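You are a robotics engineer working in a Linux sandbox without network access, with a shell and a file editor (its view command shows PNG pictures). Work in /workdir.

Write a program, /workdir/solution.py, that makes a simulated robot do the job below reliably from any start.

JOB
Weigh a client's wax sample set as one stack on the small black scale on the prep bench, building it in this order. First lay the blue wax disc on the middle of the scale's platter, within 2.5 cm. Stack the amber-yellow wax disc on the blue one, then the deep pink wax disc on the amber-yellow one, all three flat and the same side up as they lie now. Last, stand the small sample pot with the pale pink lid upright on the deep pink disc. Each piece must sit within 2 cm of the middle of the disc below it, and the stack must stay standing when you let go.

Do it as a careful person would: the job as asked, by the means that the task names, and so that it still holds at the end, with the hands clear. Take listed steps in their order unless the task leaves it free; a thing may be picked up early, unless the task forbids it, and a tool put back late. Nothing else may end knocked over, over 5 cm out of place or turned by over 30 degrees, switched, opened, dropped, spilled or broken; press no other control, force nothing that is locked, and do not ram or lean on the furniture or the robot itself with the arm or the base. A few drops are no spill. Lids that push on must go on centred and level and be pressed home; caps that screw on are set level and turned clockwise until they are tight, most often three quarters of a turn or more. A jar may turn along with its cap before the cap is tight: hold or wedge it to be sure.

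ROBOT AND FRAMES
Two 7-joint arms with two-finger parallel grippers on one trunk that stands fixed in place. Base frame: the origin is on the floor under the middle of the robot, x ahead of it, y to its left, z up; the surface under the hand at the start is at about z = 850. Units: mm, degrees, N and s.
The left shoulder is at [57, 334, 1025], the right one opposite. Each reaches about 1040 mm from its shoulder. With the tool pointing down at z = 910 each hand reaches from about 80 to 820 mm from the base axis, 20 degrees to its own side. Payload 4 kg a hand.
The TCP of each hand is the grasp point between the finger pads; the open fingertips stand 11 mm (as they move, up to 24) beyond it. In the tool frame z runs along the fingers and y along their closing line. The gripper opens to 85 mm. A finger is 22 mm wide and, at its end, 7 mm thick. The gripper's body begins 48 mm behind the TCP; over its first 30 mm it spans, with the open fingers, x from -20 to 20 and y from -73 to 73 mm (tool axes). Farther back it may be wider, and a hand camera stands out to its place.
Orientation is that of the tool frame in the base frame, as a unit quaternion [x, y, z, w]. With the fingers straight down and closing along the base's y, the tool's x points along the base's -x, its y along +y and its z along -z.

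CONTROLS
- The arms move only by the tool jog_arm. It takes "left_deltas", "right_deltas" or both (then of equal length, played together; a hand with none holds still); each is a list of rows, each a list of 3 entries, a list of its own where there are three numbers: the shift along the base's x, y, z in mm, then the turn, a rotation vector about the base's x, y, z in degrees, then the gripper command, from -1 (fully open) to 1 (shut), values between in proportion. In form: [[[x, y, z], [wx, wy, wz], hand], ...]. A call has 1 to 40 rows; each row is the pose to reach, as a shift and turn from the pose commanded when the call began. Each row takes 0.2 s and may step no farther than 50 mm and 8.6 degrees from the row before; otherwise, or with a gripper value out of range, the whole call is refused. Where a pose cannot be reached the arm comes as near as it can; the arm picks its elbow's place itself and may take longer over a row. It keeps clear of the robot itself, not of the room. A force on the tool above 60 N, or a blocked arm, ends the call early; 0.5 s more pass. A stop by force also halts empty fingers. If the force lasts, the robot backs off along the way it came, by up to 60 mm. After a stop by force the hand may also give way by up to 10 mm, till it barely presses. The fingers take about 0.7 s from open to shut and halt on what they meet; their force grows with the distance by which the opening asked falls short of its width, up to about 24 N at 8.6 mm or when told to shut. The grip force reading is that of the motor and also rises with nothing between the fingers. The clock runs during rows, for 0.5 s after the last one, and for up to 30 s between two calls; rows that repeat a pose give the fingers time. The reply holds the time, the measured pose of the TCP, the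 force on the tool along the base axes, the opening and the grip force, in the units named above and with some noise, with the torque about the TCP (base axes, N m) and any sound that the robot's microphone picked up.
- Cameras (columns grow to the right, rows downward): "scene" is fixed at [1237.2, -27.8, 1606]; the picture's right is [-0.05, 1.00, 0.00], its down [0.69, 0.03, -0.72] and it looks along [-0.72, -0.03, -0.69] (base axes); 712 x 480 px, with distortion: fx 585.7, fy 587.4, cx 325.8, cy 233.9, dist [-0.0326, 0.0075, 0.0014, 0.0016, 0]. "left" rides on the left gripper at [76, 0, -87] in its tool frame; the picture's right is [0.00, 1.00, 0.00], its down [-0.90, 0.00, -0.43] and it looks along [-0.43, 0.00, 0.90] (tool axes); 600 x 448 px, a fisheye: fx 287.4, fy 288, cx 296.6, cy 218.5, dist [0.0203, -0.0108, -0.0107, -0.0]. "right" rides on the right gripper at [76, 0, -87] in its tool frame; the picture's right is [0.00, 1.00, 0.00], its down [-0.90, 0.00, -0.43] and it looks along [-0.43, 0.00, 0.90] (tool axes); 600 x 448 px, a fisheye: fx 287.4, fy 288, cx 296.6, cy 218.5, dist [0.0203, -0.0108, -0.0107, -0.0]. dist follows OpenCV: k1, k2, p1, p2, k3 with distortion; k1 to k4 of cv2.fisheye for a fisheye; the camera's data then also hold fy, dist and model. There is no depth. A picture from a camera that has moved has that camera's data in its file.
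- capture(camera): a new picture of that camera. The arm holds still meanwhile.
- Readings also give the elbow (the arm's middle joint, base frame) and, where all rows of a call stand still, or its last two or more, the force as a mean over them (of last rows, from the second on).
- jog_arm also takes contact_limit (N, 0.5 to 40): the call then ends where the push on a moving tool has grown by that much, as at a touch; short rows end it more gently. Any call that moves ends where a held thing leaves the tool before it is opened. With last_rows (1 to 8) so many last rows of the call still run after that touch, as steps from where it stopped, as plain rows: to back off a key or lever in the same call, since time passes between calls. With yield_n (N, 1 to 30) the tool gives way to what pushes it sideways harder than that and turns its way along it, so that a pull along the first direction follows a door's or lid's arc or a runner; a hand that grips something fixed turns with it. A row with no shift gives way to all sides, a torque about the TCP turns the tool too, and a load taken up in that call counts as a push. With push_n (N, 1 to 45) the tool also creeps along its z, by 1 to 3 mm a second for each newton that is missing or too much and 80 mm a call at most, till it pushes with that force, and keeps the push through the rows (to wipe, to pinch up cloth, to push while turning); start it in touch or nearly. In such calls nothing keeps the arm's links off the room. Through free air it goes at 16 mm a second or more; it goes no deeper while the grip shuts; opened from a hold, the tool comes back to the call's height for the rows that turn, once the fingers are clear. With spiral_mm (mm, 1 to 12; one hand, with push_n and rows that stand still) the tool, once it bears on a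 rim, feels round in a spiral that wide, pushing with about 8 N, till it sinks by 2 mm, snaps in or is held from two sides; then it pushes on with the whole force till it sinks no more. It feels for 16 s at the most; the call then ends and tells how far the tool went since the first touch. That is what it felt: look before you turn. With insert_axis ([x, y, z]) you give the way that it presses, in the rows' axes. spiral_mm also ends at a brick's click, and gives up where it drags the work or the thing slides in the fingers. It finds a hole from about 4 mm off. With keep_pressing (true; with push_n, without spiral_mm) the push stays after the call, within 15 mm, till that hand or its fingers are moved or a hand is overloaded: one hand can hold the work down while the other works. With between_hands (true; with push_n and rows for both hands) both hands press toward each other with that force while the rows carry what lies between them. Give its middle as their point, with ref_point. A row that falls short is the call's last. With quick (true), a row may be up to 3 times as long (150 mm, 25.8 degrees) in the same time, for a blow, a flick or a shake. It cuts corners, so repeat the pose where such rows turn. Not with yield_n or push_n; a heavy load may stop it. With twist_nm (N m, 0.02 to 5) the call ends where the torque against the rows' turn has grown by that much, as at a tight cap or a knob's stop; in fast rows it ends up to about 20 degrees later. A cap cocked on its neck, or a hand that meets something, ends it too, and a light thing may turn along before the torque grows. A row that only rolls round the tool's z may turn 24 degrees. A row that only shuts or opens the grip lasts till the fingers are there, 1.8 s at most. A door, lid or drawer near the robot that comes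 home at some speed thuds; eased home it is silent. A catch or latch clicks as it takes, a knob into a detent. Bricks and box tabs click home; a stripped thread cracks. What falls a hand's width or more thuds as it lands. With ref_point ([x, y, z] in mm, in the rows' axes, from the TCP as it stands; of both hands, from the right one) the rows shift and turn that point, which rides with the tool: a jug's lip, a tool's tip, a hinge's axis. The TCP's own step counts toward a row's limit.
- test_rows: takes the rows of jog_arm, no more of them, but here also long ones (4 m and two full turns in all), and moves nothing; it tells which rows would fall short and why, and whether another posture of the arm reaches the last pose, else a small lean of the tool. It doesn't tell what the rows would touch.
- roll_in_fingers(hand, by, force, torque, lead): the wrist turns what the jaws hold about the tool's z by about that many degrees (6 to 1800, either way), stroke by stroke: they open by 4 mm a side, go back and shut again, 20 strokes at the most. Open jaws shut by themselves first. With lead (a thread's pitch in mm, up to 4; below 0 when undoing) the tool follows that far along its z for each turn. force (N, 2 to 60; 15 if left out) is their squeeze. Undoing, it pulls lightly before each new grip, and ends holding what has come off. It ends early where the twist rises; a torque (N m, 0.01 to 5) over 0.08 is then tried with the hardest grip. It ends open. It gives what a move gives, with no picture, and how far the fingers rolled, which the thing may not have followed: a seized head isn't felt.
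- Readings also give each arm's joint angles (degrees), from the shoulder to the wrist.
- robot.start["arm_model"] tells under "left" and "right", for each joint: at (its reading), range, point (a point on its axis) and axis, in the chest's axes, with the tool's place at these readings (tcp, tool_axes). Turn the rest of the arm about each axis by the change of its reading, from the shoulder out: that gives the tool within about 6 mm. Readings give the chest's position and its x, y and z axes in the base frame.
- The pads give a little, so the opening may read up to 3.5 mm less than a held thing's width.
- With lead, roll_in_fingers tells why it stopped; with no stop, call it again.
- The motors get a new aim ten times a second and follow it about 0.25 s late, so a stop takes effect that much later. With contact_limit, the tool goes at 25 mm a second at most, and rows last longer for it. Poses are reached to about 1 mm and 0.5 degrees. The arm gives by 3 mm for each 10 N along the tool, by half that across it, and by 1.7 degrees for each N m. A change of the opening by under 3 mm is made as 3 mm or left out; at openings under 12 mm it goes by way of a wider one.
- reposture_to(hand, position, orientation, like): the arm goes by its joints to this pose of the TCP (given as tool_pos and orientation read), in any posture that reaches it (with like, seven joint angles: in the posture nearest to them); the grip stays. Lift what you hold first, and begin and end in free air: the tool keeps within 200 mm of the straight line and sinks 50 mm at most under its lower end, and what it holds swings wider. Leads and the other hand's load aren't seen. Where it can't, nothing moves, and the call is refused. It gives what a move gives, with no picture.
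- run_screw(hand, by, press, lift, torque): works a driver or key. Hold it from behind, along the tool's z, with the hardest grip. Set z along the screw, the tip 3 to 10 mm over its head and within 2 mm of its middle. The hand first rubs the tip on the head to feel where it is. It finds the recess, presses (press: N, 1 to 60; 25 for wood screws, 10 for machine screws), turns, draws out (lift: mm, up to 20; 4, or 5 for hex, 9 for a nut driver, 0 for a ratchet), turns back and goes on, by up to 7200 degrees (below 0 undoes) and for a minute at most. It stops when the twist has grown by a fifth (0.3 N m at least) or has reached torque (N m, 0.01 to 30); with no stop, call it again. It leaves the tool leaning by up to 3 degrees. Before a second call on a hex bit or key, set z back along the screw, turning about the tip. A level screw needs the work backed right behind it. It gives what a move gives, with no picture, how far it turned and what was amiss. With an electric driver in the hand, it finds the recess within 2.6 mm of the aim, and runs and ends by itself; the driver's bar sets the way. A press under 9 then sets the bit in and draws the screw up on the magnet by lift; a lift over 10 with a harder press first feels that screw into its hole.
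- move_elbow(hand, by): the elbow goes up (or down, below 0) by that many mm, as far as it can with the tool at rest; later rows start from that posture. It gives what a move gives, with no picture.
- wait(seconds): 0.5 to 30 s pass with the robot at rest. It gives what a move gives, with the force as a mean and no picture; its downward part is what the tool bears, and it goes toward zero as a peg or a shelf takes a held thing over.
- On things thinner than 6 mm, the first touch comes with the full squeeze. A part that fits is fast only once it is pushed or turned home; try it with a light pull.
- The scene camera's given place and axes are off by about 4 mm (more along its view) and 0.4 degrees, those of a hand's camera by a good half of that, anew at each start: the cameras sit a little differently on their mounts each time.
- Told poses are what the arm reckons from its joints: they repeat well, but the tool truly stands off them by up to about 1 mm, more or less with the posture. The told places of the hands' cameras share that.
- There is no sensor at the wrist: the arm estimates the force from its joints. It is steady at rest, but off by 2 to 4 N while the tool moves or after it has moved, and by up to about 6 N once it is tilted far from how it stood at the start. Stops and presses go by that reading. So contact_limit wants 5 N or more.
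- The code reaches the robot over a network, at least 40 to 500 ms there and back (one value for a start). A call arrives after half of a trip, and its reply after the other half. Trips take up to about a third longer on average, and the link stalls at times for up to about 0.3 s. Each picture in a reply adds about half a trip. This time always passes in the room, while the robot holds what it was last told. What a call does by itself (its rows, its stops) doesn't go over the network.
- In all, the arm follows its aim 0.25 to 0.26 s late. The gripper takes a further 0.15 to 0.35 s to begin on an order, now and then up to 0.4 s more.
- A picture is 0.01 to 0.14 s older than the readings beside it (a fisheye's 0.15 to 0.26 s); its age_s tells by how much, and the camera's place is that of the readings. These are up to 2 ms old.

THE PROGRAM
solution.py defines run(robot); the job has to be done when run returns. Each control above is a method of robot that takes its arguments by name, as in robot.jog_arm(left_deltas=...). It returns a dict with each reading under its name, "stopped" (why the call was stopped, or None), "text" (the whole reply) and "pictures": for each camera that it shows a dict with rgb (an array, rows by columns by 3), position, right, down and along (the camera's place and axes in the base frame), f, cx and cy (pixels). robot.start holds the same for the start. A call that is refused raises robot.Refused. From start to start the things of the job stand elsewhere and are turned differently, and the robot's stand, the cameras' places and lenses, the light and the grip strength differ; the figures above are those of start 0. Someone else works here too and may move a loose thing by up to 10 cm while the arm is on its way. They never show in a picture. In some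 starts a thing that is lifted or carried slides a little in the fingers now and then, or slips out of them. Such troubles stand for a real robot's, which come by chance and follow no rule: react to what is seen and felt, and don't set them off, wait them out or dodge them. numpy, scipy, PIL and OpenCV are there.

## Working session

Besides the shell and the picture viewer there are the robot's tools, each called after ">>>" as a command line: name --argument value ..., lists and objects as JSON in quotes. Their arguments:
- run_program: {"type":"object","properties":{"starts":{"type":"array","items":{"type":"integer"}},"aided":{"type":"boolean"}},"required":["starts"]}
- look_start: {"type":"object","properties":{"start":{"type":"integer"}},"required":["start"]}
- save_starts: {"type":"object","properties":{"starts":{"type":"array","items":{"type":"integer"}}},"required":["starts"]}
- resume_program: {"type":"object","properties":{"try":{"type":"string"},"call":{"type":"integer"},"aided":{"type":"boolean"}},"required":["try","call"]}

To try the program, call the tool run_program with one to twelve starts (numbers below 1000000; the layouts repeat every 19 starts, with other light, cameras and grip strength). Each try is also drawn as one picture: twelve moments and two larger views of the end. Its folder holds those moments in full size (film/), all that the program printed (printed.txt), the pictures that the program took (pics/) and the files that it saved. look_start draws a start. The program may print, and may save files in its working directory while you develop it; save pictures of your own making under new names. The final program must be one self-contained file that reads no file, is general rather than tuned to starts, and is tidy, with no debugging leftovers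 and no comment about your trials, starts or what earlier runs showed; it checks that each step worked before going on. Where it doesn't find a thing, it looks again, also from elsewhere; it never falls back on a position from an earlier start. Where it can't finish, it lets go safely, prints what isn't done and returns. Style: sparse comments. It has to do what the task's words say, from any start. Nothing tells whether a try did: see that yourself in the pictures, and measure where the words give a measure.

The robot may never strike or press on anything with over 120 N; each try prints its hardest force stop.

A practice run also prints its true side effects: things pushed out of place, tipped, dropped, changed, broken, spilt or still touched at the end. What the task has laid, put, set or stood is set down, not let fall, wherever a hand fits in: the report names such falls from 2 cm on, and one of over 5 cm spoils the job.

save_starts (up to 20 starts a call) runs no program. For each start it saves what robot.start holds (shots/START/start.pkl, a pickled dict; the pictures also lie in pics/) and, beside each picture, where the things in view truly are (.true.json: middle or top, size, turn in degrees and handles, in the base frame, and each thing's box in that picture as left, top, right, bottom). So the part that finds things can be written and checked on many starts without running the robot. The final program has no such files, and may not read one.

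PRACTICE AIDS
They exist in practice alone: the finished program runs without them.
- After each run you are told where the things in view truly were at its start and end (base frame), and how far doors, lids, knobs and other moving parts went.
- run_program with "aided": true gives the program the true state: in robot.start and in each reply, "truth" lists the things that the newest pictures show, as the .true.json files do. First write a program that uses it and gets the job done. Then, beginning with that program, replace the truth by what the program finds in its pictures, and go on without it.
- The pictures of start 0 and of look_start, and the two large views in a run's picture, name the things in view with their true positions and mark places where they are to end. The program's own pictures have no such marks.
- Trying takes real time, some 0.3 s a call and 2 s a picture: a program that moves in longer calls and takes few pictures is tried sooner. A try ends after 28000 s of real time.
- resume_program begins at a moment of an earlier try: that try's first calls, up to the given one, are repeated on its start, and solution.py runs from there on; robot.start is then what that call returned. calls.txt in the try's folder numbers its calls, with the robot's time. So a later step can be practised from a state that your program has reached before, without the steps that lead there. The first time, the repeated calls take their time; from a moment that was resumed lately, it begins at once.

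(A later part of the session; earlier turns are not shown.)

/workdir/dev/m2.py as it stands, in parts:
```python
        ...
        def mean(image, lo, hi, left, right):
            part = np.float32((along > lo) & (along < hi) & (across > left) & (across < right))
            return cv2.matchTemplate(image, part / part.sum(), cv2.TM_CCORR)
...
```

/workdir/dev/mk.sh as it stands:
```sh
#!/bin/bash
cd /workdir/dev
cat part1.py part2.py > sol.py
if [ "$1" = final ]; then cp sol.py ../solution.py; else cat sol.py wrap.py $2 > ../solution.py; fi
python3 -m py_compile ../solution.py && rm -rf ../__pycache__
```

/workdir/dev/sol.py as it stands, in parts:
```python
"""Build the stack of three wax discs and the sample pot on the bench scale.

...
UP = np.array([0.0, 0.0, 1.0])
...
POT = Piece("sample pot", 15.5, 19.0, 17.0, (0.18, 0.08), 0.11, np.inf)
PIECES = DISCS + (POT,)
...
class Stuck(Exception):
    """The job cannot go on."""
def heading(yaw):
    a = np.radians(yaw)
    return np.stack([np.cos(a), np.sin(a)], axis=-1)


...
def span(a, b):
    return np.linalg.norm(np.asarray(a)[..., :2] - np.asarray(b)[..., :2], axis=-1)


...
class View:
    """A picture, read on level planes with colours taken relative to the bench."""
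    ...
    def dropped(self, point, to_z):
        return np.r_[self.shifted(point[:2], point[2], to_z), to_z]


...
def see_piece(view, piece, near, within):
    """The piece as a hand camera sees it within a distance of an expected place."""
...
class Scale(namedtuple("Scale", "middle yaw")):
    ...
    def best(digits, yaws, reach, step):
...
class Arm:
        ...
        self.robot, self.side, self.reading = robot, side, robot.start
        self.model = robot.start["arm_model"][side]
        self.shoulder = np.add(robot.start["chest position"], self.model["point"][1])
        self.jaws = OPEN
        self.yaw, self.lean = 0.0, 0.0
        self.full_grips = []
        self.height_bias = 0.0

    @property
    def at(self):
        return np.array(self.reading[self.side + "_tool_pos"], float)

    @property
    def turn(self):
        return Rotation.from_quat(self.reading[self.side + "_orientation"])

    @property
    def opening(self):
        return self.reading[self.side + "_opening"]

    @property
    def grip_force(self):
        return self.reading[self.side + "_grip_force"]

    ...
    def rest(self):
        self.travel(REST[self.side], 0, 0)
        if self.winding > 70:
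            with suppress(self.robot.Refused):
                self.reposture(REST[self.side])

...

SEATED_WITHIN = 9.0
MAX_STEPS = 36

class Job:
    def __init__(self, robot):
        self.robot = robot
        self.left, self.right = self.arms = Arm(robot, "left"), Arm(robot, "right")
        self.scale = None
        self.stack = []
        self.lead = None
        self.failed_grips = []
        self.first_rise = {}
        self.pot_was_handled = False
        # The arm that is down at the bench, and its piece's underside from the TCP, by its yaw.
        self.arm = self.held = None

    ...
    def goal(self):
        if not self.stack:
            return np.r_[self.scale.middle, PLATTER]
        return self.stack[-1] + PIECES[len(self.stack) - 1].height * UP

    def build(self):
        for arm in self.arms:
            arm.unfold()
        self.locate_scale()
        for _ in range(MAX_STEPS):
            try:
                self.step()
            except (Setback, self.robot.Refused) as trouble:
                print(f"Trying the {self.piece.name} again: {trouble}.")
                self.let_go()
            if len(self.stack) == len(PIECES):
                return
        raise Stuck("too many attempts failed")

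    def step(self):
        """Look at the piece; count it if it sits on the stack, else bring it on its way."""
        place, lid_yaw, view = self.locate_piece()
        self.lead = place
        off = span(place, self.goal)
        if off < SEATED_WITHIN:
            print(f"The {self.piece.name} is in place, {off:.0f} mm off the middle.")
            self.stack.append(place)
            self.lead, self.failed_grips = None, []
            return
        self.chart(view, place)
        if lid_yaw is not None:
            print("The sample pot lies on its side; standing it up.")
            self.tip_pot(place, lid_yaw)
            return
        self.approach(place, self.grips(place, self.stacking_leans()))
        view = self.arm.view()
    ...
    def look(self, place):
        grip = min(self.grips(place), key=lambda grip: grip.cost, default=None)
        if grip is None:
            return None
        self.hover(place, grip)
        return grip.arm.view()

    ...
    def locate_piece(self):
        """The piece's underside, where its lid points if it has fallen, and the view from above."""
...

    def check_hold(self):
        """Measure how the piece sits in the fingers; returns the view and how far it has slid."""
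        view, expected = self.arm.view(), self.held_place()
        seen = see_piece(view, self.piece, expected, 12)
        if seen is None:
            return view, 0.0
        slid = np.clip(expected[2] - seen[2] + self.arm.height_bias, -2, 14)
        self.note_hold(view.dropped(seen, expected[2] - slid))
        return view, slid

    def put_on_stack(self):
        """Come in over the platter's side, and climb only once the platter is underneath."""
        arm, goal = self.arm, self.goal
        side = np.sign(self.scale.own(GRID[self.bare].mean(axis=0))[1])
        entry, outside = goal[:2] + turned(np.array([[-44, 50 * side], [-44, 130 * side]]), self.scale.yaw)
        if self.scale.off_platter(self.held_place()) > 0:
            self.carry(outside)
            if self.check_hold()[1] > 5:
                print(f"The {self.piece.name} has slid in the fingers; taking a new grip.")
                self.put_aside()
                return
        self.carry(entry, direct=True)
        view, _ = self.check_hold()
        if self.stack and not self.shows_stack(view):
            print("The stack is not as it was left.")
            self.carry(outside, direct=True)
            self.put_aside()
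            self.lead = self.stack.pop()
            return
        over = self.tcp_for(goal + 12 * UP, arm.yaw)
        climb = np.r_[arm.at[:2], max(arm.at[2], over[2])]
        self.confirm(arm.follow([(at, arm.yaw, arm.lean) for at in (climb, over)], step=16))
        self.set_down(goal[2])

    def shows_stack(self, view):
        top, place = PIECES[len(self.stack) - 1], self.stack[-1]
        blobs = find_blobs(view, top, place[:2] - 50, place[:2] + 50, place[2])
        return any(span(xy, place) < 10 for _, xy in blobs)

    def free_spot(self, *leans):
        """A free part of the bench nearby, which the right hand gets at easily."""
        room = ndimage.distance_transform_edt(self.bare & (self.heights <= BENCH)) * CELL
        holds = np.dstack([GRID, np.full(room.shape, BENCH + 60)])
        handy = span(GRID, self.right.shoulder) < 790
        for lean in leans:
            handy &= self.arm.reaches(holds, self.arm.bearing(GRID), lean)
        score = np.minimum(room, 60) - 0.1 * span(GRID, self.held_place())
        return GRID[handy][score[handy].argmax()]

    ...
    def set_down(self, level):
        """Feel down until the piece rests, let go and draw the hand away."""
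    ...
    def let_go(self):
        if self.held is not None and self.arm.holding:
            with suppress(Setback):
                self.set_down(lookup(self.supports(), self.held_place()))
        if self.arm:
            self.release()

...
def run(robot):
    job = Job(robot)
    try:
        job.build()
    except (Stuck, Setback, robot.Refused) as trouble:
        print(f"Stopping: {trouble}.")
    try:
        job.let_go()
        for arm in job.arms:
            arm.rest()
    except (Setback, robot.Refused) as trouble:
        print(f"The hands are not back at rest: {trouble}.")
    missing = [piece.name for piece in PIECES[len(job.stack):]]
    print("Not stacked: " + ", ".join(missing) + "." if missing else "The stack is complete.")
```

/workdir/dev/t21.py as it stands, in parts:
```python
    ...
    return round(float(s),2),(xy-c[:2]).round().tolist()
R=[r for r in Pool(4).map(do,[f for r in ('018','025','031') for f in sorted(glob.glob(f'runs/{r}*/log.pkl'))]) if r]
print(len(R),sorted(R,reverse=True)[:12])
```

View /tmp/pot.png

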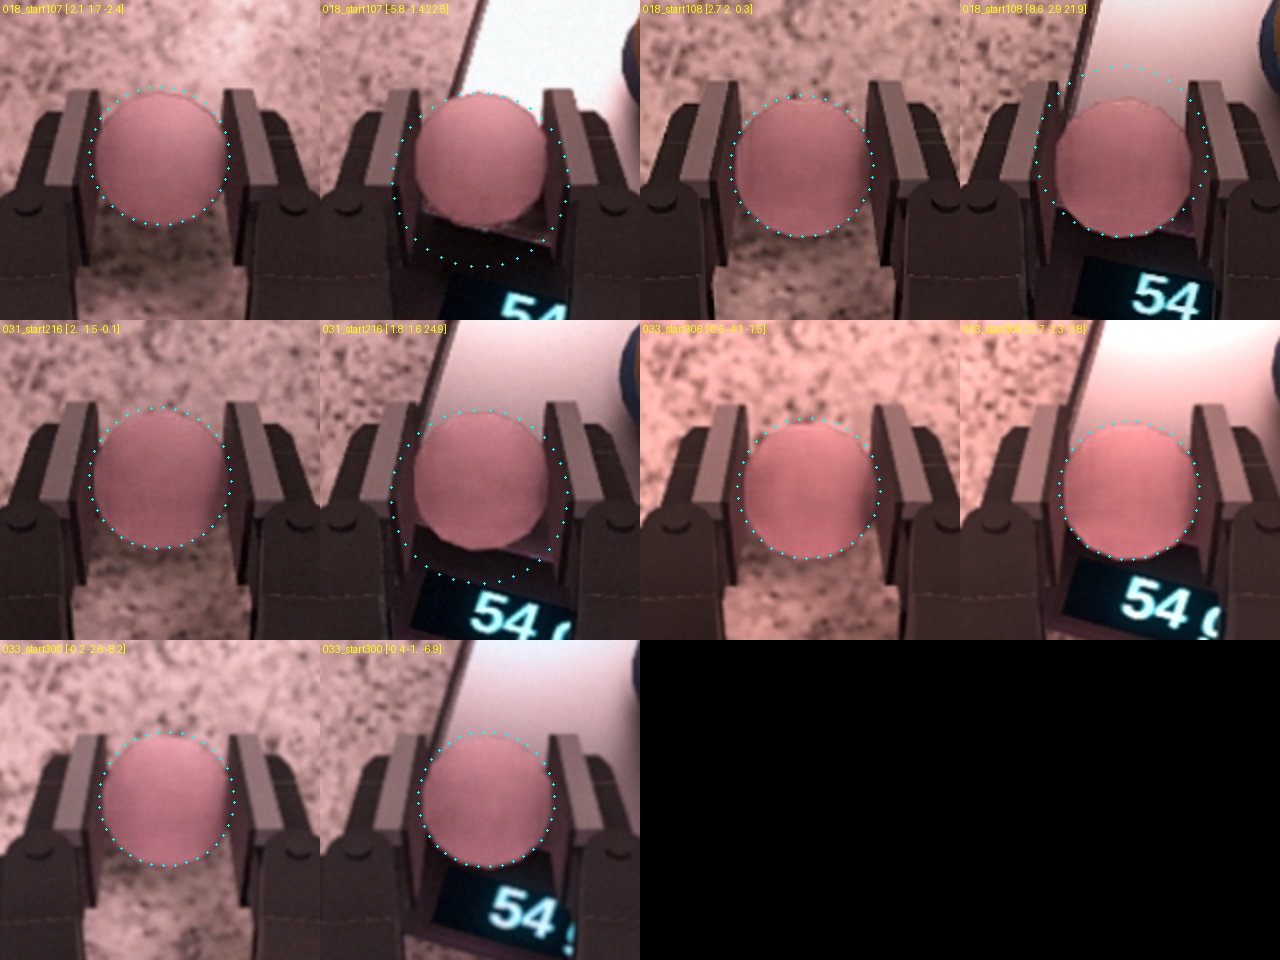

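```bash
cd /workdir; python3 - <<'E'
p='dev/part2.py'; s=open(p).read()
def rep(a,b):
    global s
    assert s.count(a)==1,a
    s=s.replace(a,b)
rep('''SEATED_WITHIN = 9.0
''','''# The discs have small flat tops, so the two in the middle must be centred best.
SEATED_WITHIN = (10.0, 5.0, 5.0, 8.0)
''')
rep('''        self.lead = None
        self.failed_grips = []
''','''        self.lead = None
        self.last_aim = None
        self.drifts = []
        self.failed_grips = []
''')
rep('''    def build(self):
''','''    @property
    def aim(self):
        """On the stack's axis, allowing for how far pieces are seen to land from their aim."""
        axis = np.mean(self.stack or [self.goal], axis=0)[:2]
        return np.r_[axis - np.median(self.drifts or [0.0], axis=0), self.goal[2]]

    def build(self):
''')
rep('''        place, lid_yaw, view = self.locate_piece()
        self.lead = place
        off = span(place, self.goal)
        if off < SEATED_WITHIN:
''','''        place, lid_yaw, view = self.locate_piece()
        if self.last_aim is not None and span(place, self.last_aim) < 12:
            self.drifts.append((place - self.last_aim)[:2])
        self.lead, self.last_aim = place, None
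        off = span(place, self.goal)
        if off < SEATED_WITHIN[len(self.stack)]:
''')
rep('''        seen = see_piece(view, self.piece, expected, 12)
        if seen is None:
            return view, 0.0
        slid = np.clip(expected[2] - seen[2] + self.arm.height_bias, -2, 14)
''','''        seen = see_piece(view, self.piece, expected, 12)
        level = expected[2] + self.arm.height_bias
        # A piece cannot rise in the fingers, so an outline that says so is a false one.
        if seen is None or seen[2] > level + 6:
            return view, 0.0
        slid = np.clip(level - seen[2], -2, 14)
''')
rep('''        arm, goal = self.arm, self.goal
        side''','''        arm, goal = self.arm, self.aim
        side''')
rep('''        self.set_down(goal[2])

''','''        self.set_down(goal[2])
        self.last_aim = goal

''')
rep('''    def free_spot(self''','''    def recount(self):
        view = self.stack and self.look(self.goal)
        while view and self.stack and not self.shows_stack(view):
            self.stack.pop()

    def free_spot(self''')
rep('''        job.let_go()
        for arm in job.arms:
            arm.rest()
    except (Setback, robot.Refused) as trouble:
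''','''        job.let_go()
        if len(job.stack) < len(PIECES):
            job.recount()
        for arm in job.arms:
            arm.rest()
    except (Stuck, Setback, robot.Refused) as trouble:
''')
open(p,'w').write(s)
E
dev/mk.sh dev
cat > /tmp/rise.py <<'E'
import sys,pickle,numpy as np
sys.path.insert(0,'/workdir/dev')
from sol import *
N=['azul','hone','rose','samp']
R=[]
for d in sys.argv[1:]:
    try: L=pickle.load(open(d+'/log.pkl','rb'))
    except Exception: continue
    bias=None
    for e in L:
        if e['cam']!='right' or not (e['tag'].endswith('pick') or 'check_hold' in e['tag']): continue
        T={t['name'][:4]:t for t in e['truth'] if 'tablet' in t['name'] or 'sample pot' in t['name']}
        if not T: continue
        v=View(e['pic']); n=min(T,key=lambda n:span(T[n]['centre'],v.eye)); p=PIECES[N.index(n)]
        tr=np.array(T[n]['centre'])-p.height/2*UP
        s=see_piece(v,p,tr,12)
        if s is None: R.append((n,np.nan,0,0,d)); continue
        if e['tag'].endswith('pick'): bias=s[2]-tr[2]; e0=v.dropped(s,tr[2])-tr; continue
        R.append((n,s[2]-tr[2]-bias,span(v.dropped(s,tr[2])-tr,e0),T[n]['tilt'],d))
r=np.array([x[1] for x in R]); print(len(r),np.isnan(r).sum(),np.nanpercentile(r,[0,1,10,50,90,97,100]).round(1))
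for x in R:
    if not abs(x[1])<4.5 or x[2]>2.5: print(x[0],round(x[1],1),round(float(x[2]),1),x[3],x[4])
E
python3 /tmp/rise.py runs/018_* runs/025_* runs/031_* runs/034_*
```

```text
259 3 [-4.2 -3.4 -1.2  0.5  2.2  3.3 28.4]
azul nan 0.0 0 runs/018_start107
samp 28.4 5.0 0 runs/018_start107
samp 21.8 4.5 0 runs/018_start108
hone -0.1 3.1 1 runs/018_start109
azul nan 0.0 0 runs/018_start110
samp 19.9 2.6 0 runs/025_start202
hone 5.3 1.3 1 runs/031_start216
hone 6.9 2.8 1 runs/031_start216
samp 26.1 3.3 0 runs/031_start216
samp nan 0.0 0 runs/031_start220
```

>>> run_program --starts '[311,310,306,300,218,111]' --aided true

```text
start 311: the program ran to its end; ended at 190 s after 92 calls; force stops 0; side effects: none; picture: runs/035_start311/film.png
truly, at the start (base frame, mm): azulene wax tablet middle [493.0, 108.0, 858.0], turned -116.0 degrees; bench scale pan top [810.0, -170.0, 883.0], turned -90.0 degrees; honey wax tablet middle [629.0, 380.0, 858.0], turned -19.0 degrees; rose wax tablet middle [444.0, 290.0, 858.0], turned -131.0 degrees; sample pot of cream middle [662.0, 46.0, 859.0], turned -144.0 degrees; bench cloth middle [537.0, -98.0, 853.0], its own corners [[647.0, -191.0, 853.0], [632.0, 6.0, 854.0], [434.0, -8.0, 853.0], [449.0, -205.0, 853.0]], 100% lying open; bench scale tare button middle [724.0, -216.0, 875.0], slid to -0.0 (shut 0.0, open 3.0); bench scale middle [793.0, -170.0, 861.0], turned -90.0 degrees; bench scale platter middle [812.0, -170.0, 881.0], slid to 0.4 (shut 0.0, open 6.0); prep bench end stack top drawer middle [617.0, -39.0, 698.0], slid to 0.0 (shut 0.0, open 343.0)
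truly, at the end (base frame, mm): azulene wax tablet middle [809.0, -171.0, 890.0], turned -144.0 degrees; bench scale pan top [810.0, -170.0, 882.0], turned -90.0 degrees; honey wax tablet middle [808.0, -171.0, 906.0], turned -53.0 degrees; rose wax tablet middle [809.0, -170.0, 922.0], turned -172.0 degrees; sample pot of cream middle [810.0, -171.0, 940.0], turned -159.0 degrees
truly, parts that move: bench scale tare button slides from 0 (shut) to 3 (open) mm: -0 at the start, -0 to -0 on the way, -0 at the end; bench scale platter slides from 0 (shut) to 6 (open) mm: 0.4 at the start, 0.4 to 1.9 on the way, 0.7 at the end; prep bench end stack top drawer slides from 0 (shut) to 343 (open) mm: 0 at the start, 0 to 0 on the way, 0 at the end; cordless firming wand power switch turns from -7 (shut) to 7 (open) degrees: -7 at the start, -7 to -7 on the way, -7 at the end; prep bench second-row stack top drawer slides from 0 (shut) to 343 (open) mm: -0 at the start, -0 to -0 on the way, -0 at the end; prep bench end stack second drawer slides from 0 (shut) to 343 (open) mm: 0 at the start, 0 to 0 on the way, 0 at the end; label printer print button slides from 0 (shut) to 3 (open) mm: -0 at the start, -0 to -0 on the way, -0 at the end; prep bench second-row stack second drawer slides from 0 (shut) to 343 (open) mm: 0 at the start, 0 to 0 on the way, 0 at the end
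The blue disc is in place, 4 mm off the middle.
The amber disc is in place, 1 mm off the middle.
The deep pink disc is in place, 1 mm off the middle.
The sample pot is in place, 0 mm off the middle.
The stack is complete.

start 310: the program ran to its end; ended at 226 s after 128 calls; force stops 0; side effects: none; picture: runs/035_start310/film.png
truly, at the start (base frame, mm): azulene wax tablet middle [666.0, 191.0, 858.0], turned 128.0 degrees; bench scale pan top [810.0, -270.0, 883.0], turned -90.0 degrees; honey wax tablet middle [458.0, 49.0, 858.0], turned -82.0 degrees; rose wax tablet middle [649.0, 26.0, 858.0], turned -26.0 degrees; sample pot of cream middle [547.0, 89.0, 859.0], turned 106.0 degrees; bench cloth middle [537.0, -198.0, 853.0], its own corners [[647.0, -291.0, 853.0], [632.0, -94.0, 854.0], [434.0, -108.0, 853.0], [449.0, -305.0, 853.0]], 100% lying open; open tub of contact gel middle [760.0, 240.0, 875.0], turned -90.0 degrees; gel spatula middle [740.0, 30.0, 855.0], turned 94.0 degrees; bench scale tare button middle [724.0, -316.0, 875.0], slid to -0.0 (shut 0.0, open 3.0); prep bench second-row stack top drawer middle [617.0, 322.0, 698.0], slid to -0.0 (shut 0.0, open 343.0); clay brush middle [815.0, 20.0, 856.0], turned 87.0 degrees; prep bench end stack top drawer middle [617.0, -139.0, 698.0], slid to 0.0 (shut 0.0, open 343.0); bench scale middle [793.0, -270.0, 861.0], turned -90.0 degrees; practice belly pad middle [810.0, 460.0, 880.0], turned -90.0 degrees; bench scale platter middle [812.0, -270.0, 881.0], slid to 0.4 (shut 0.0, open 6.0); open tub of clay mask middle [910.0, 230.0, 875.0], turned -90.0 degrees
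truly, at the end (base frame, mm): azulene wax tablet middle [810.0, -271.0, 890.0], turned 96.0 degrees; bench scale pan top [810.0, -270.0, 882.0], turned -90.0 degrees; honey wax tablet middle [809.0, -271.0, 906.0], turned -117.0 degrees; rose wax tablet middle [811.0, -270.0, 922.0], turned -49.0 degrees; sample pot of cream middle [809.0, -271.0, 940.0], turned 74.0 degrees; bench cloth middle [537.0, -198.0, 853.0], its own corners [[647.0, -291.0, 853.0], [632.0, -94.0, 854.0], [434.0, -108.0, 853.0], [449.0, -305.0, 853.0]], 100% lying open
truly, parts that move: bench scale tare button slides from 0 (shut) to 3 (open) mm: -0 at the start, -0 to -0 on the way, -0 at the end; prep bench second-row stack top drawer slides from 0 (shut) to 343 (open) mm: -0 at the start, -0 to -0 on the way, -0 at the end; prep bench end stack top drawer slides from 0 (shut) to 343 (open) mm: 0 at the start, 0 to 0 on the way, 0 at the end; bench scale platter slides from 0 (shut) to 6 (open) mm: 0.4 at the start, 0.4 to 1.9 on the way, 0.7 at the end; cordless firming wand power switch turns from -7 (shut) to 7 (open) degrees: -7 at the start, -7 to -7 on the way, -7 at the end; label printer print button slides from 0 (shut) to 3 (open) mm: -0 at the start, -0 to -0 on the way, -0 at the end; prep bench end stack second drawer slides from 0 (shut) to 343 (open) mm: 0 at the start, 0 to 0 on the way, 0 at the end
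The blue disc is in place, 3 mm off the middle.
The amber disc has slid in the fingers; taking a new grip.
Trying the amber disc again: it slipped out of the fingers.
Trying the amber disc again: it slipped out of the fingers.
The amber disc is in place, 1 mm off the middle.
The deep pink disc is in place, 2 mm off the middle.
The sample pot is in place, 2 mm off the middle.
The stack is complete.

start 306: the program ran to its end; ended at 188 s after 92 calls; force stops 0; side effects: none; picture: runs/035_start306/film.png
truly, at the start (base frame, mm): azulene wax tablet middle [471.0, 64.0, 858.0], turned 97.0 degrees; bench scale pan top [810.0, -170.0, 883.0], turned -90.0 degrees; honey wax tablet middle [640.0, 317.0, 858.0], turned -54.0 degrees; rose wax tablet middle [485.0, 372.0, 858.0], turned 34.0 degrees; sample pot of cream middle [606.0, 246.0, 859.0], turned 49.0 degrees; bench cloth middle [537.0, -98.0, 853.0], its own corners [[647.0, -191.0, 853.0], [632.0, 6.0, 854.0], [434.0, -8.0, 853.0], [449.0, -205.0, 853.0]], 100% lying open; open tub of contact gel middle [760.0, 340.0, 875.0], turned -90.0 degrees; prep bench second-row stack top drawer middle [617.0, 422.0, 698.0], slid to -0.0 (shut 0.0, open 343.0); practice belly pad middle [810.0, 560.0, 880.0], turned -90.0 degrees
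truly, at the end (base frame, mm): azulene wax tablet middle [808.0, -172.0, 890.0], turned 69.0 degrees; bench scale pan top [810.0, -170.0, 882.0], turned -90.0 degrees; honey wax tablet middle [808.0, -174.0, 906.0], turned -86.0 degrees; rose wax tablet middle [809.0, -173.0, 922.0], turned -9.0 degrees; sample pot of cream middle [808.0, -172.0, 940.0], turned 19.0 degrees
truly, parts that move: prep bench second-row stack top drawer slides from 0 (shut) to 343 (open) mm: -0 at the start, -0 to -0 on the way, -0 at the end; bench scale tare button slides from 0 (shut) to 3 (open) mm: -0 at the start, -0 to -0 on the way, -0 at the end; bench scale platter slides from 0 (shut) to 6 (open) mm: 0.4 at the start, 0.4 to 2.1 on the way, 0.7 at the end; cordless firming wand power switch turns from -7 (shut) to 7 (open) degrees: -7 at the start, -7 to -7 on the way, -7 at the end; prep bench end stack top drawer slides from 0 (shut) to 343 (open) mm: 0 at the start, 0 to 0 on the way, 0 at the end; prep bench end stack second drawer slides from 0 (shut) to 343 (open) mm: 0 at the start, 0 to 0 on the way, 0 at the end; label printer print button slides from 0 (shut) to 3 (open) mm: -0 at the start, -0 to -0 on the way, -0 at the end; prep bench second-row stack second drawer slides from 0 (shut) to 343 (open) mm: 0 at the start, 0 to 0 on the way, 0 at the end
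The blue disc is in place, 1 mm off the middle.
The amber disc is in place, 1 mm off the middle.
The deep pink disc is in place, 0 mm off the middle.
The sample pot is in place, 2 mm off the middle.
The stack is complete.

start 300: the program ran to its end; ended at 159 s after 87 calls; force stops 0; side effects: none; picture: runs/035_start300/film.png
truly, at the start (base frame, mm): azulene wax tablet middle [713.0, 254.0, 858.0], turned 90.0 degrees; bench scale pan top [810.0, -170.0, 883.0], turned -90.0 degrees; honey wax tablet middle [453.0, 47.0, 858.0], turned -89.0 degrees; rose wax tablet middle [534.0, 236.0, 858.0], turned -78.0 degrees; sample pot of cream middle [679.0, -10.0, 859.0], turned 68.0 degrees; bench cloth middle [537.0, -98.0, 853.0], its own corners [[647.0, -191.0, 853.0], [632.0, 6.0, 854.0], [434.0, -8.0, 853.0], [449.0, -205.0, 853.0]], 100% lying open
truly, at the end (base frame, mm): azulene wax tablet middle [809.0, -169.0, 890.0], turned 80.0 degrees; bench scale pan top [810.0, -170.0, 882.0], turned -90.0 degrees; honey wax tablet middle [809.0, -168.0, 906.0], turned -116.0 degrees; rose wax tablet middle [809.0, -169.0, 922.0], turned -111.0 degrees; sample pot of cream middle [809.0, -169.0, 940.0], turned 57.0 degrees
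truly, parts that move: bench scale tare button slides from 0 (shut) to 3 (open) mm: -0 at the start, -0 to -0 on the way, -0 at the end; bench scale platter slides from 0 (shut) to 6 (open) mm: 0.4 at the start, 0.4 to 2 on the way, 0.7 at the end; cordless firming wand power switch turns from -7 (shut) to 7 (open) degrees: -7 at the start, -7 to -7 on the way, -7 at the end; prep bench end stack top drawer slides from 0 (shut) to 343 (open) mm: 0 at the start, 0 to 0 on the way, 0 at the end; prep bench second-row stack top drawer slides from 0 (shut) to 343 (open) mm: -0 at the start, -0 to -0 on the way, -0 at the end; label printer print button slides from 0 (shut) to 3 (open) mm: -0 at the start, -0 to -0 on the way, -0 at the end; prep bench end stack second drawer slides from 0 (shut) to 343 (open) mm: 0 at the start, 0 to 0 on the way, 0 at the end; prep bench second-row stack second drawer slides from 0 (shut) to 343 (open) mm: 0 at the start, 0 to 0 on the way, 0 at the end
The blue disc is in place, 2 mm off the middle.
The amber disc is in place, 1 mm off the middle.
The deep pink disc is in place, 2 mm off the middle.
The sample pot is in place, 1 mm off the middle.
The stack is complete.

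start 218: the program ran to its end; ended at 152 s after 91 calls; force stops 0; side effects: none; picture: runs/035_start218/film.png
truly, at the start (base frame, mm): azulene wax tablet middle [740.0, -109.0, 858.0], turned -140.0 degrees; bench scale pan top [810.0, -270.0, 883.0], turned -90.0 degrees; honey wax tablet middle [531.0, 67.0, 858.0], turned 4.0 degrees; rose wax tablet middle [565.0, 171.0, 858.0], turned -176.0 degrees; sample pot of cream middle [669.0, -133.0, 859.0], turned -78.0 degrees; bench cloth middle [537.0, -198.0, 853.0], its own corners [[647.0, -291.0, 853.0], [632.0, -94.0, 854.0], [434.0, -108.0, 853.0], [449.0, -305.0, 853.0]], 100% lying open; bench scale tare button middle [724.0, -316.0, 875.0], slid to -0.0 (shut 0.0, open 3.0); prep bench end stack top drawer middle [617.0, -139.0, 698.0], slid to 0.0 (shut 0.0, open 343.0); bench scale middle [793.0, -270.0, 861.0], turned -90.0 degrees; gel spatula middle [740.0, 30.0, 855.0], turned 94.0 degrees; bench scale platter middle [812.0, -270.0, 881.0], slid to 0.4 (shut 0.0, open 6.0)
truly, at the end (base frame, mm): azulene wax tablet middle [812.0, -272.0, 890.0], turned -149.0 degrees; bench scale pan top [810.0, -270.0, 882.0], turned -90.0 degrees; honey wax tablet middle [812.0, -272.0, 906.0], turned -28.0 degrees; rose wax tablet middle [812.0, -272.0, 922.0], turned 147.0 degrees; sample pot of cream middle [812.0, -273.0, 940.0], turned -88.0 degrees; bench cloth middle [537.0, -198.0, 853.0], its own corners [[647.0, -291.0, 853.0], [632.0, -94.0, 854.0], [434.0, -108.0, 853.0], [449.0, -305.0, 853.0]], 100% lying open
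truly, parts that move: bench scale tare button slides from 0 (shut) to 3 (open) mm: -0 at the start, -0 to -0 on the way, -0 at the end; prep bench end stack top drawer slides from 0 (shut) to 343 (open) mm: 0 at the start, 0 to 0 on the way, 0 at the end; bench scale platter slides from 0 (shut) to 6 (open) mm: 0.4 at the start, 0.4 to 2.1 on the way, 0.7 at the end; cordless firming wand power switch turns from -7 (shut) to 7 (open) degrees: -7 at the start, -7 to -7 on the way, -7 at the end; label printer print button slides from 0 (shut) to 3 (open) mm: -0 at the start, -0 to -0 on the way, -0 at the end; prep bench second-row stack top drawer slides from 0 (shut) to 343 (open) mm: -0 at the start, -0 to -0 on the way, -0 at the end; prep bench end stack second drawer slides from 0 (shut) to 343 (open) mm: 0 at the start, 0 to 0 on the way, 0 at the end; prep bench second-row stack second drawer slides from 0 (shut) to 343 (open) mm: 0 at the start, 0 to 0 on the way, 0 at the end
The blue disc is in place, 3 mm off the middle.
The amber disc is in place, 2 mm off the middle.
The deep pink disc is in place, 2 mm off the middle.
The sample pot is in place, 1 mm off the middle.
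The stack is complete.

start 111: the program ran to its end; ended at 197 s after 89 calls; force stops 0; side effects: none; picture: runs/035_start111/film.png
truly, at the start (base frame, mm): azulene wax tablet middle [521.0, 143.0, 858.0], turned 134.0 degrees; bench scale pan top [810.0, -170.0, 883.0], turned -90.0 degrees; honey wax tablet middle [658.0, 227.0, 858.0], turned 122.0 degrees; rose wax tablet middle [608.0, 410.0, 858.0], turned -124.0 degrees; sample pot of cream middle [853.0, -36.0, 859.0], turned 171.0 degrees; bench cloth middle [537.0, -98.0, 853.0], its own corners [[647.0, -191.0, 853.0], [632.0, 6.0, 854.0], [434.0, -8.0, 853.0], [449.0, -205.0, 853.0]], 100% lying open; open tub of contact gel middle [760.0, 340.0, 875.0], turned -90.0 degrees
truly, at the end (base frame, mm): azulene wax tablet middle [808.0, -169.0, 890.0], turned 106.0 degrees; bench scale pan top [810.0, -170.0, 882.0], turned -90.0 degrees; honey wax tablet middle [810.0, -169.0, 906.0], turned 94.0 degrees; rose wax tablet middle [809.0, -169.0, 922.0], turned -161.0 degrees; sample pot of cream middle [808.0, -169.0, 940.0], turned 169.0 degrees
truly, parts that move: bench scale tare button slides from 0 (shut) to 3 (open) mm: -0 at the start, -0 to -0 on the way, -0 at the end; bench scale platter slides from 0 (shut) to 6 (open) mm: 0.4 at the start, 0.4 to 2.1 on the way, 0.7 at the end; cordless firming wand power switch turns from -7 (shut) to 7 (open) degrees: -7 at the start, -7 to -7 on the way, -7 at the end; prep bench end stack top drawer slides from 0 (shut) to 343 (open) mm: 0 at the start, 0 to 0 on the way, 0 at the end; prep bench second-row stack top drawer slides from 0 (shut) to 343 (open) mm: -0 at the start, -0 to -0 on the way, -0 at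 the end; prep bench end stack second drawer slides from 0 (shut) to 343 (open) mm: 0 at the start, 0 to 0 on the way, 0 at the end; label printer print button slides from 0 (shut) to 3 (open) mm: -0 at the start, -0 to -0 on the way, -0 at the end; prep bench second-row stack second drawer slides from 0 (shut) to 343 (open) mm: 0 at the start, 0 to 0 on the way, 0 at the end
The blue disc is in place, 2 mm off the middle.
The amber disc is in place, 1 mm off the middle.
The deep pink disc is in place, 1 mm off the middle.
The sample pot is in place, 1 mm off the middle.
The stack is complete.
```

```bash
cd /workdir; cat > dev/x_off.py <<'E'


_aim = Job.aim.fget
_put = Job.put_on_stack
_done = set()
_rng = np.random.default_rng()
def _aim2(self):
    k = len(self.stack)
    if k in _done:
        return _aim(self)
    return _aim(self) + np.r_[(12, 6.5, 6.5, 0)[k] * heading(_rng.uniform(0, 360)), 0]
def _put2(self):
    if self.piece is POT and self.robot.start['left_tool_pos'][0] % 2 < 0.7:
        raise Stuck('staged')
    _put(self)
    if self.last_aim is not None and len(self.stack) not in _done:
        _done.add(len(self.stack))
        self.last_aim = _aim(self)
Job.aim = property(_aim2)
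Job.put_on_stack = _put2
E
dev/mk.sh dev x_off.py
```

```text
(no output)
```

>>> run_program --starts '[300,306,308,218,311]' --aided true

```text
start 300: the program ran to its end; ended at 246 s after 143 calls; force stops 0; side effects: none; picture: runs/036_start300/film.png
truly, at the start (base frame, mm): azulene wax tablet middle [713.0, 254.0, 858.0], turned 90.0 degrees; bench scale pan top [810.0, -170.0, 883.0], turned -90.0 degrees; honey wax tablet middle [453.0, 47.0, 858.0], turned -89.0 degrees; rose wax tablet middle [534.0, 236.0, 858.0], turned -78.0 degrees; sample pot of cream middle [679.0, -10.0, 859.0], turned 68.0 degrees; bench cloth middle [537.0, -98.0, 853.0], its own corners [[647.0, -191.0, 853.0], [632.0, 6.0, 854.0], [434.0, -8.0, 853.0], [449.0, -205.0, 853.0]], 100% lying open
truly, at the end (base frame, mm): azulene wax tablet middle [809.0, -170.0, 890.0], turned 55.0 degrees; bench scale pan top [810.0, -170.0, 882.0], turned -90.0 degrees; honey wax tablet middle [810.0, -168.0, 906.0], turned -107.0 degrees; rose wax tablet middle [810.0, -168.0, 922.0], turned -107.0 degrees; sample pot of cream middle [809.0, -168.0, 940.0], turned 57.0 degrees
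truly, parts that move: bench scale tare button slides from 0 (shut) to 3 (open) mm: -0 at the start, -0 to -0 on the way, -0 at the end; bench scale platter slides from 0 (shut) to 6 (open) mm: 0.4 at the start, 0.4 to 2.1 on the way, 0.7 at the end; cordless firming wand power switch turns from -7 (shut) to 7 (open) degrees: -7 at the start, -7 to -7 on the way, -7 at the end; prep bench end stack top drawer slides from 0 (shut) to 343 (open) mm: 0 at the start, 0 to 0 on the way, 0 at the end; prep bench second-row stack top drawer slides from 0 (shut) to 343 (open) mm: -0 at the start, -0 to -0 on the way, -0 at the end; label printer print button slides from 0 (shut) to 3 (open) mm: -0 at the start, -0 to -0 on the way, -0 at the end; prep bench end stack second drawer slides from 0 (shut) to 343 (open) mm: 0 at the start, 0 to 0 on the way, 0 at the end; prep bench second-row stack second drawer slides from 0 (shut) to 343 (open) mm: 0 at the start, 0 to 0 on the way, 0 at the end
The blue disc is in place, 1 mm off the middle.
The amber disc is in place, 1 mm off the middle.
The deep pink disc is in place, 1 mm off the middle.
The sample pot is in place, 0 mm off the middle.
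The stack is complete.

start 306: the program ran to its end; ended at 243 s after 127 calls; force stops 0; side effects: none; picture: runs/036_start306/film.png
truly, at the start (base frame, mm): azulene wax tablet middle [471.0, 64.0, 858.0], turned 97.0 degrees; bench scale pan top [810.0, -170.0, 883.0], turned -90.0 degrees; honey wax tablet middle [640.0, 317.0, 858.0], turned -54.0 degrees; rose wax tablet middle [485.0, 372.0, 858.0], turned 34.0 degrees; sample pot of cream middle [606.0, 246.0, 859.0], turned 49.0 degrees; bench cloth middle [537.0, -98.0, 853.0], its own corners [[647.0, -191.0, 853.0], [632.0, 6.0, 854.0], [434.0, -8.0, 853.0], [449.0, -205.0, 853.0]], 100% lying open; open tub of contact gel middle [760.0, 340.0, 875.0], turned -90.0 degrees; prep bench second-row stack top drawer middle [617.0, 422.0, 698.0], slid to -0.0 (shut 0.0, open 343.0); practice belly pad middle [810.0, 560.0, 880.0], turned -90.0 degrees
truly, at the end (base frame, mm): azulene wax tablet middle [807.0, -175.0, 890.0], turned 74.0 degrees; bench scale pan top [810.0, -170.0, 882.0], turned -90.0 degrees; honey wax tablet middle [805.0, -177.0, 906.0], turned -82.0 degrees; rose wax tablet middle [808.0, -179.0, 922.0], turned -5.0 degrees; sample pot of cream middle [608.0, 245.0, 859.0], turned 49.0 degrees
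truly, parts that move: prep bench second-row stack top drawer slides from 0 (shut) to 343 (open) mm: -0 at the start, -0 to -0 on the way, -0 at the end; bench scale tare button slides from 0 (shut) to 3 (open) mm: -0 at the start, -0 to -0 on the way, -0 at the end; bench scale platter slides from 0 (shut) to 6 (open) mm: 0.4 at the start, 0.4 to 1.9 on the way, 0.7 at the end; cordless firming wand power switch turns from -7 (shut) to 7 (open) degrees: -7 at the start, -7 to -7 on the way, -7 at the end; prep bench end stack top drawer slides from 0 (shut) to 343 (open) mm: 0 at the start, 0 to 0 on the way, 0 at the end; prep bench end stack second drawer slides from 0 (shut) to 343 (open) mm: 0 at the start, 0 to 0 on the way, 0 at the end; label printer print button slides from 0 (shut) to 3 (open) mm: -0 at the start, -0 to -0 on the way, -0 at the end; prep bench second-row stack second drawer slides from 0 (shut) to 343 (open) mm: 0 at the start, 0 to 0 on the way, 0 at the end
The blue disc is in place, 1 mm off the middle.
The amber disc is in place, 5 mm off the middle.
The deep pink disc is in place, 3 mm off the middle.
Stopping: staged.
Not stacked: sample pot.

start 308: the program ran to its end; ended at 306 s after 167 calls; force stops 0; side effects: none; picture: runs/036_start308/film.png
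truly, at the start (base frame, mm): azulene wax tablet middle [615.0, 83.0, 858.0], turned -157.0 degrees; bench scale pan top [810.0, -220.0, 883.0], turned -90.0 degrees; honey wax tablet middle [454.0, 241.0, 858.0], turned 23.0 degrees; rose wax tablet middle [585.0, 305.0, 858.0], turned 61.0 degrees; sample pot of cream middle [686.0, 128.0, 859.0], turned 50.0 degrees; bench cloth middle [537.0, -148.0, 853.0], its own corners [[647.0, -241.0, 853.0], [632.0, -44.0, 854.0], [434.0, -58.0, 853.0], [449.0, -255.0, 853.0]], 100% lying open; open tub of contact gel middle [760.0, 290.0, 875.0], turned -90.0 degrees; bench scale tare button middle [724.0, -266.0, 875.0], slid to -0.0 (shut 0.0, open 3.0); prep bench second-row stack top drawer middle [617.0, 372.0, 698.0], slid to -0.0 (shut 0.0, open 343.0); gel spatula middle [740.0, 80.0, 855.0], turned 94.0 degrees; bench scale middle [793.0, -220.0, 861.0], turned -90.0 degrees; bench scale platter middle [812.0, -220.0, 881.0], slid to 0.4 (shut 0.0, open 6.0)
truly, at the end (base frame, mm): azulene wax tablet middle [813.0, -220.0, 890.0], turned -176.0 degrees; bench scale pan top [810.0, -220.0, 882.0], turned -90.0 degrees; honey wax tablet middle [816.0, -223.0, 906.0], turned -14.0 degrees; rose wax tablet middle [819.0, -218.0, 922.0], turned 18.0 degrees; sample pot of cream middle [816.0, -219.0, 940.0], turned 25.0 degrees; bench cloth middle [537.0, -148.0, 853.0], its own corners [[647.0, -241.0, 853.0], [632.0, -44.0, 854.0], [434.0, -58.0, 853.0], [449.0, -255.0, 853.0]], 100% lying open
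truly, parts that move: bench scale tare button slides from 0 (shut) to 3 (open) mm: -0 at the start, -0 to -0 on the way, -0 at the end; prep bench second-row stack top drawer slides from 0 (shut) to 343 (open) mm: -0 at the start, -0 to -0 on the way, -0 at the end; bench scale platter slides from 0 (shut) to 6 (open) mm: 0.4 at the start, 0.4 to 2.2 on the way, 0.7 at the end; cordless firming wand power switch turns from -7 (shut) to 7 (open) degrees: -7 at the start, -7 to -7 on the way, -7 at the end; label printer print button slides from 0 (shut) to 3 (open) mm: -0 at the start, -0 to -0 on the way, -0 at the end; prep bench end stack top drawer slides from 0 (shut) to 343 (open) mm: 0 at the start, 0 to 0 on the way, 0 at the end; prep bench second-row stack second drawer slides from 0 (shut) to 343 (open) mm: 0 at the start, 0 to 0 on the way, 0 at the end
Trying the blue disc again: it has moved.
The blue disc is in place, 6 mm off the middle.
The amber disc is in place, 3 mm off the middle.
The deep pink disc is in place, 3 mm off the middle.
The sample pot is in place, 4 mm off the middle.
The stack is complete.

start 218: the program ran to its end; ended at 214 s after 140 calls; force stops 0; side effects: none; picture: runs/036_start218/film.png
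truly, at the start (base frame, mm): azulene wax tablet middle [740.0, -109.0, 858.0], turned -140.0 degrees; bench scale pan top [810.0, -270.0, 883.0], turned -90.0 degrees; honey wax tablet middle [531.0, 67.0, 858.0], turned 4.0 degrees; rose wax tablet middle [565.0, 171.0, 858.0], turned -176.0 degrees; sample pot of cream middle [669.0, -133.0, 859.0], turned -78.0 degrees; bench cloth middle [537.0, -198.0, 853.0], its own corners [[647.0, -291.0, 853.0], [632.0, -94.0, 854.0], [434.0, -108.0, 853.0], [449.0, -305.0, 853.0]], 100% lying open; bench scale tare button middle [724.0, -316.0, 875.0], slid to -0.0 (shut 0.0, open 3.0); prep bench end stack top drawer middle [617.0, -139.0, 698.0], slid to 0.0 (shut 0.0, open 343.0); bench scale middle [793.0, -270.0, 861.0], turned -90.0 degrees; gel spatula middle [740.0, 30.0, 855.0], turned 94.0 degrees; bench scale platter middle [812.0, -270.0, 881.0], slid to 0.4 (shut 0.0, open 6.0)
truly, at the end (base frame, mm): azulene wax tablet middle [812.0, -268.0, 890.0], turned -139.0 degrees; bench scale pan top [810.0, -270.0, 882.0], turned -90.0 degrees; honey wax tablet middle [812.0, -264.0, 906.0], turned -23.0 degrees; rose wax tablet middle [812.0, -266.0, 922.0], turned 153.0 degrees; sample pot of cream middle [668.0, -135.0, 859.0], turned -78.0 degrees; bench cloth middle [537.0, -198.0, 853.0], its own corners [[647.0, -291.0, 853.0], [632.0, -94.0, 854.0], [434.0, -108.0, 853.0], [449.0, -305.0, 853.0]], 100% lying open
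truly, parts that move: bench scale tare button slides from 0 (shut) to 3 (open) mm: -0 at the start, -0 to -0 on the way, -0 at the end; prep bench end stack top drawer slides from 0 (shut) to 343 (open) mm: 0 at the start, 0 to 0 on the way, 0 at the end; bench scale platter slides from 0 (shut) to 6 (open) mm: 0.4 at the start, 0.4 to 2 on the way, 0.7 at the end; cordless firming wand power switch turns from -7 (shut) to 7 (open) degrees: -7 at the start, -7 to -7 on the way, -7 at the end; label printer print button slides from 0 (shut) to 3 (open) mm: -0 at the start, -0 to -0 on the way, -0 at the end; prep bench second-row stack top drawer slides from 0 (shut) to 343 (open) mm: -0 at the start, -0 to -0 on the way, -0 at the end; prep bench end stack second drawer slides from 0 (shut) to 343 (open) mm: 0 at the start, 0 to 0 on the way, 0 at the end; prep bench second-row stack second drawer slides from 0 (shut) to 343 (open) mm: 0 at the start, 0 to 0 on the way, 0 at the end
The blue disc is in place, 6 mm off the middle.
The amber disc is in place, 4 mm off the middle.
The deep pink disc is in place, 2 mm off the middle.
Stopping: staged.
Not stacked: sample pot.

start 311: the program ran to its end; ended at 585 s after 276 calls; force stops 0; side effects: none; picture: runs/036_start311/film.png
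truly, at the start (base frame, mm): azulene wax tablet middle [493.0, 108.0, 858.0], turned -116.0 degrees; bench scale pan top [810.0, -170.0, 883.0], turned -90.0 degrees; honey wax tablet middle [629.0, 380.0, 858.0], turned -19.0 degrees; rose wax tablet middle [444.0, 290.0, 858.0], turned -131.0 degrees; sample pot of cream middle [662.0, 46.0, 859.0], turned -144.0 degrees; bench cloth middle [537.0, -98.0, 853.0], its own corners [[647.0, -191.0, 853.0], [632.0, 6.0, 854.0], [434.0, -8.0, 853.0], [449.0, -205.0, 853.0]], 100% lying open; bench scale tare button middle [724.0, -216.0, 875.0], slid to -0.0 (shut 0.0, open 3.0); bench scale middle [793.0, -170.0, 861.0], turned -90.0 degrees; bench scale platter middle [812.0, -170.0, 881.0], slid to 0.4 (shut 0.0, open 6.0); prep bench end stack top drawer middle [617.0, -39.0, 698.0], slid to 0.0 (shut 0.0, open 343.0)
truly, at the end (base frame, mm): azulene wax tablet middle [815.0, -172.0, 890.0], turned -140.0 degrees; bench scale pan top [810.0, -170.0, 882.0], turned -90.0 degrees; honey wax tablet middle [819.0, -172.0, 906.0], turned 144.0 degrees; rose wax tablet middle [821.0, -172.0, 922.0], turned -167.0 degrees; sample pot of cream middle [661.0, 47.0, 859.0], turned -143.0 degrees
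truly, parts that move: bench scale tare button slides from 0 (shut) to 3 (open) mm: -0 at the start, -0 to -0 on the way, -0 at the end; bench scale platter slides from 0 (shut) to 6 (open) mm: 0.4 at the start, 0.4 to 2.2 on the way, 0.7 at the end; prep bench end stack top drawer slides from 0 (shut) to 343 (open) mm: 0 at the start, 0 to 0 on the way, 0 at the end; cordless firming wand power switch turns from -7 (shut) to 7 (open) degrees: -7 at the start, -7 to -7 on the way, -7 at the end; prep bench second-row stack top drawer slides from 0 (shut) to 343 (open) mm: -0 at the start, -0 to -0 on the way, -0 at the end; prep bench end stack second drawer slides from 0 (shut) to 343 (open) mm: 0 at the start, 0 to 0 on the way, 0 at the end; label printer print button slides from 0 (shut) to 3 (open) mm: -0 at the start, -0 to -0 on the way, -0 at the end; prep bench second-row stack second drawer slides from 0 (shut) to 343 (open) mm: 0 at the start, 0 to 0 on the way, 0 at the end
The blue disc is in place, 9 mm off the middle.
The amber disc is upside down; turning it over.
The amber disc is upside down; turning it over.
The amber disc is upside down; turning it over.
The amber disc is upside down; turning it over.
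Trying the amber disc again: something is under the fingers.
The amber disc is upside down; turning it over.
The stack is not as it was left.
The blue disc is in place, 10 mm off the middle.
The amber disc is in place, 3 mm off the middle.
The deep pink disc is in place, 3 mm off the middle.
Stopping: staged.
Not stacked: sample pot.
```

```bash
cd /workdir/runs/036_start311; grep -n "PIC" trace.txt | sed -n 8,62p | sed 's/rose\[.*//; s/\.0//g' | cut -c1-150
```

```text
19:   PIC 7 right _put2>put_on_stack>check_hold azul[754, -120, 907]t0 hone[629, 380, 858]t0 
26:   PIC 8 right locate_piece>look azul[797, -170, 891]t0 hone[629, 380, 858]t0 
28:   PIC 9 scene locate_piece>leads>overviews>survey azul[797, -170, 891]t0 hone[629, 380, 858]t0 
30:   PIC 10 right locate_piece>look azul[797, -170, 891]t0 hone[629, 380, 858]t0 
33:   PIC 11 right  azul[797, -170, 891]t0 hone[629, 380, 858]t0 
35:   PIC 12 right pick azul[797, -170, 891]t0 hone[629, 380, 858]t0 
38:   PIC 13 right _put2>put_on_stack>check_hold azul[797, -170, 891]t0 hone[758, -39, 885]t0 
40:   PIC 14 right _put2>put_on_stack>check_hold azul[797, -170, 891]t0 hone[758, -120, 906]t0 
47:   PIC 15 right locate_piece>look azul[796, -170, 890]t0 hone[802, -170, 906]t0 
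49:   PIC 16 right  azul[796, -170, 890]t0 hone[802, -170, 906]t0 
51:   PIC 17 right pick azul[796, -170, 890]t0 hone[802, -170, 906]t0 
54:   PIC 18 right _put2>put_on_stack>check_hold azul[796, -170, 890]t0 hone[762, -120, 906]t1 
61:   PIC 19 right locate_piece>look azul[796, -171, 890]t0 hone[828, -167, 898]t25 
64:   PIC 20 right  azul[796, -171, 890]t0 hone[828, -167, 898]t25 
78:   PIC 21 right locate_piece>look azul[796, -170, 891]t0 hone[764, -52, 858]t180 
81:   PIC 22 right  azul[796, -170, 891]t0 hone[764, -52, 858]t180 
95:   PIC 23 right locate_piece>look azul[796, -170, 891]t0 hone[759, -43, 858]t0 
98:   PIC 24 right  azul[796, -170, 891]t0 hone[759, -43, 858]t0 
100:   PIC 25 right pick azul[796, -170, 891]t0 hone[759, -43, 858]t0 
103:   PIC 26 right _put2>put_on_stack>check_hold azul[796, -170, 891]t0 hone[763, -40, 886]t1 
105:   PIC 27 right _put2>put_on_stack>check_hold azul[796, -170, 891]t0 hone[762, -120, 907]t1 
112:   PIC 28 right locate_piece>look azul[796, -170, 890]t0 hone[830, -166, 897]t23 
115:   PIC 29 right  azul[796, -170, 890]t0 hone[830, -166, 897]t23 
127:   PIC 30 right locate_piece>look azul[796, -170, 891]t0 hone[763, -48, 858]t180 
130:   PIC 31 right  azul[796, -170, 891]t0 hone[763, -48, 858]t180 
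137:   PIC 32 right locate_piece>look azul[796, -170, 891]t0 hone[763, -48, 858]t180 
140:   PIC 33 right  azul[796, -170, 891]t0 hone[763, -48, 858]t180 
157:   PIC 34 right locate_piece>look azul[796, -170, 891]t0 hone[737, -7, 858]t0 
160:   PIC 35 right  azul[796, -170, 891]t0 hone[737, -7, 858]t0 
162:   PIC 36 right pick azul[796, -170, 891]t0 hone[737, -7, 858]t0 
165:   PIC 37 right _put2>put_on_stack>check_hold azul[796, -170, 891]t0 hone[762, -38, 887]t0 
167:   PIC 38 right _put2>put_on_stack>check_hold azul[796, -170, 891]t0 hone[763, -120, 907]t0 
175:   PIC 39 right locate_piece>look azul[796, -170, 891]t0 hone[763, -39, 858]t0 
177:   PIC 40 right  azul[796, -170, 891]t0 hone[763, -39, 858]t0 
179:   PIC 41 right pick azul[796, -170, 891]t0 hone[763, -39, 858]t0 
182:   PIC 42 right _put2>put_on_stack>check_hold azul[771, -122, 906]t0 hone[763, -39, 858]t0 
189:   PIC 43 right locate_piece>look azul[816, -173, 891]t0 hone[763, -39, 858]t0 
191:   PIC 44 scene locate_piece>leads>overviews>survey azul[816, -173, 891]t0 hone[763, -39, 858]t0 
193:   PIC 45 right locate_piece>look azul[816, -173, 891]t0 hone[763, -39, 858]t0 
196:   PIC 46 right  azul[816, -173, 891]t0 hone[763, -39, 858]t0 
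198:   PIC 47 right pick azul[816, -173, 891]t0 hone[763, -39, 858]t0 
201:   PIC 48 right _put2>put_on_stack>check_hold azul[816, -173, 891]t0 hone[778, -42, 886]t1 
203:   PIC 49 right _put2>put_on_stack>check_hold azul[816, -173, 891]t0 hone[780, -123, 907]t1 
210:   PIC 50 right locate_piece>look azul[816, -172, 890]t0 hone[823, -172, 906]t0 
212:   PIC 51 right  azul[816, -172, 890]t0 hone[823, -172, 906]t0 
214:   PIC 52 right pick azul[816, -172, 890]t0 hone[823, -172, 906]t0 
217:   PIC 53 right _put2>put_on_stack>check_hold azul[816, -172, 891]t0 hone[775, -122, 907]t3 
224:   PIC 54 right locate_piece>look azul[815, -172, 890]t0 hone[819, -173, 906]t0 
226:   PIC 55 scene locate_piece>leads>overviews>survey azul[815, -172, 890]t0 hone[819, -173, 906]t0 
228:   PIC 56 right locate_piece>look azul[815, -172, 890]t0 hone[819, -173, 906]t0 
231:   PIC 57 right  azul[815, -172, 890]t0 hone[819, -173, 906]t0 
233:   PIC 58 right pick azul[815, -172, 890]t0 hone[819, -173, 906]t0 
236:   PIC 59 right _put2>put_on_stack>check_hold azul[815, -172, 890]t0 hone[819, -173, 906]t0 
238:   PIC 60 right _put2>put_on_stack>check_hold azul[815, -172, 890]t0 hone[819, -173, 906]t0 
245:   PIC 61 right locate_piece>look azul[816, -172, 890]t0 hone[819, -172, 906]t0 
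```

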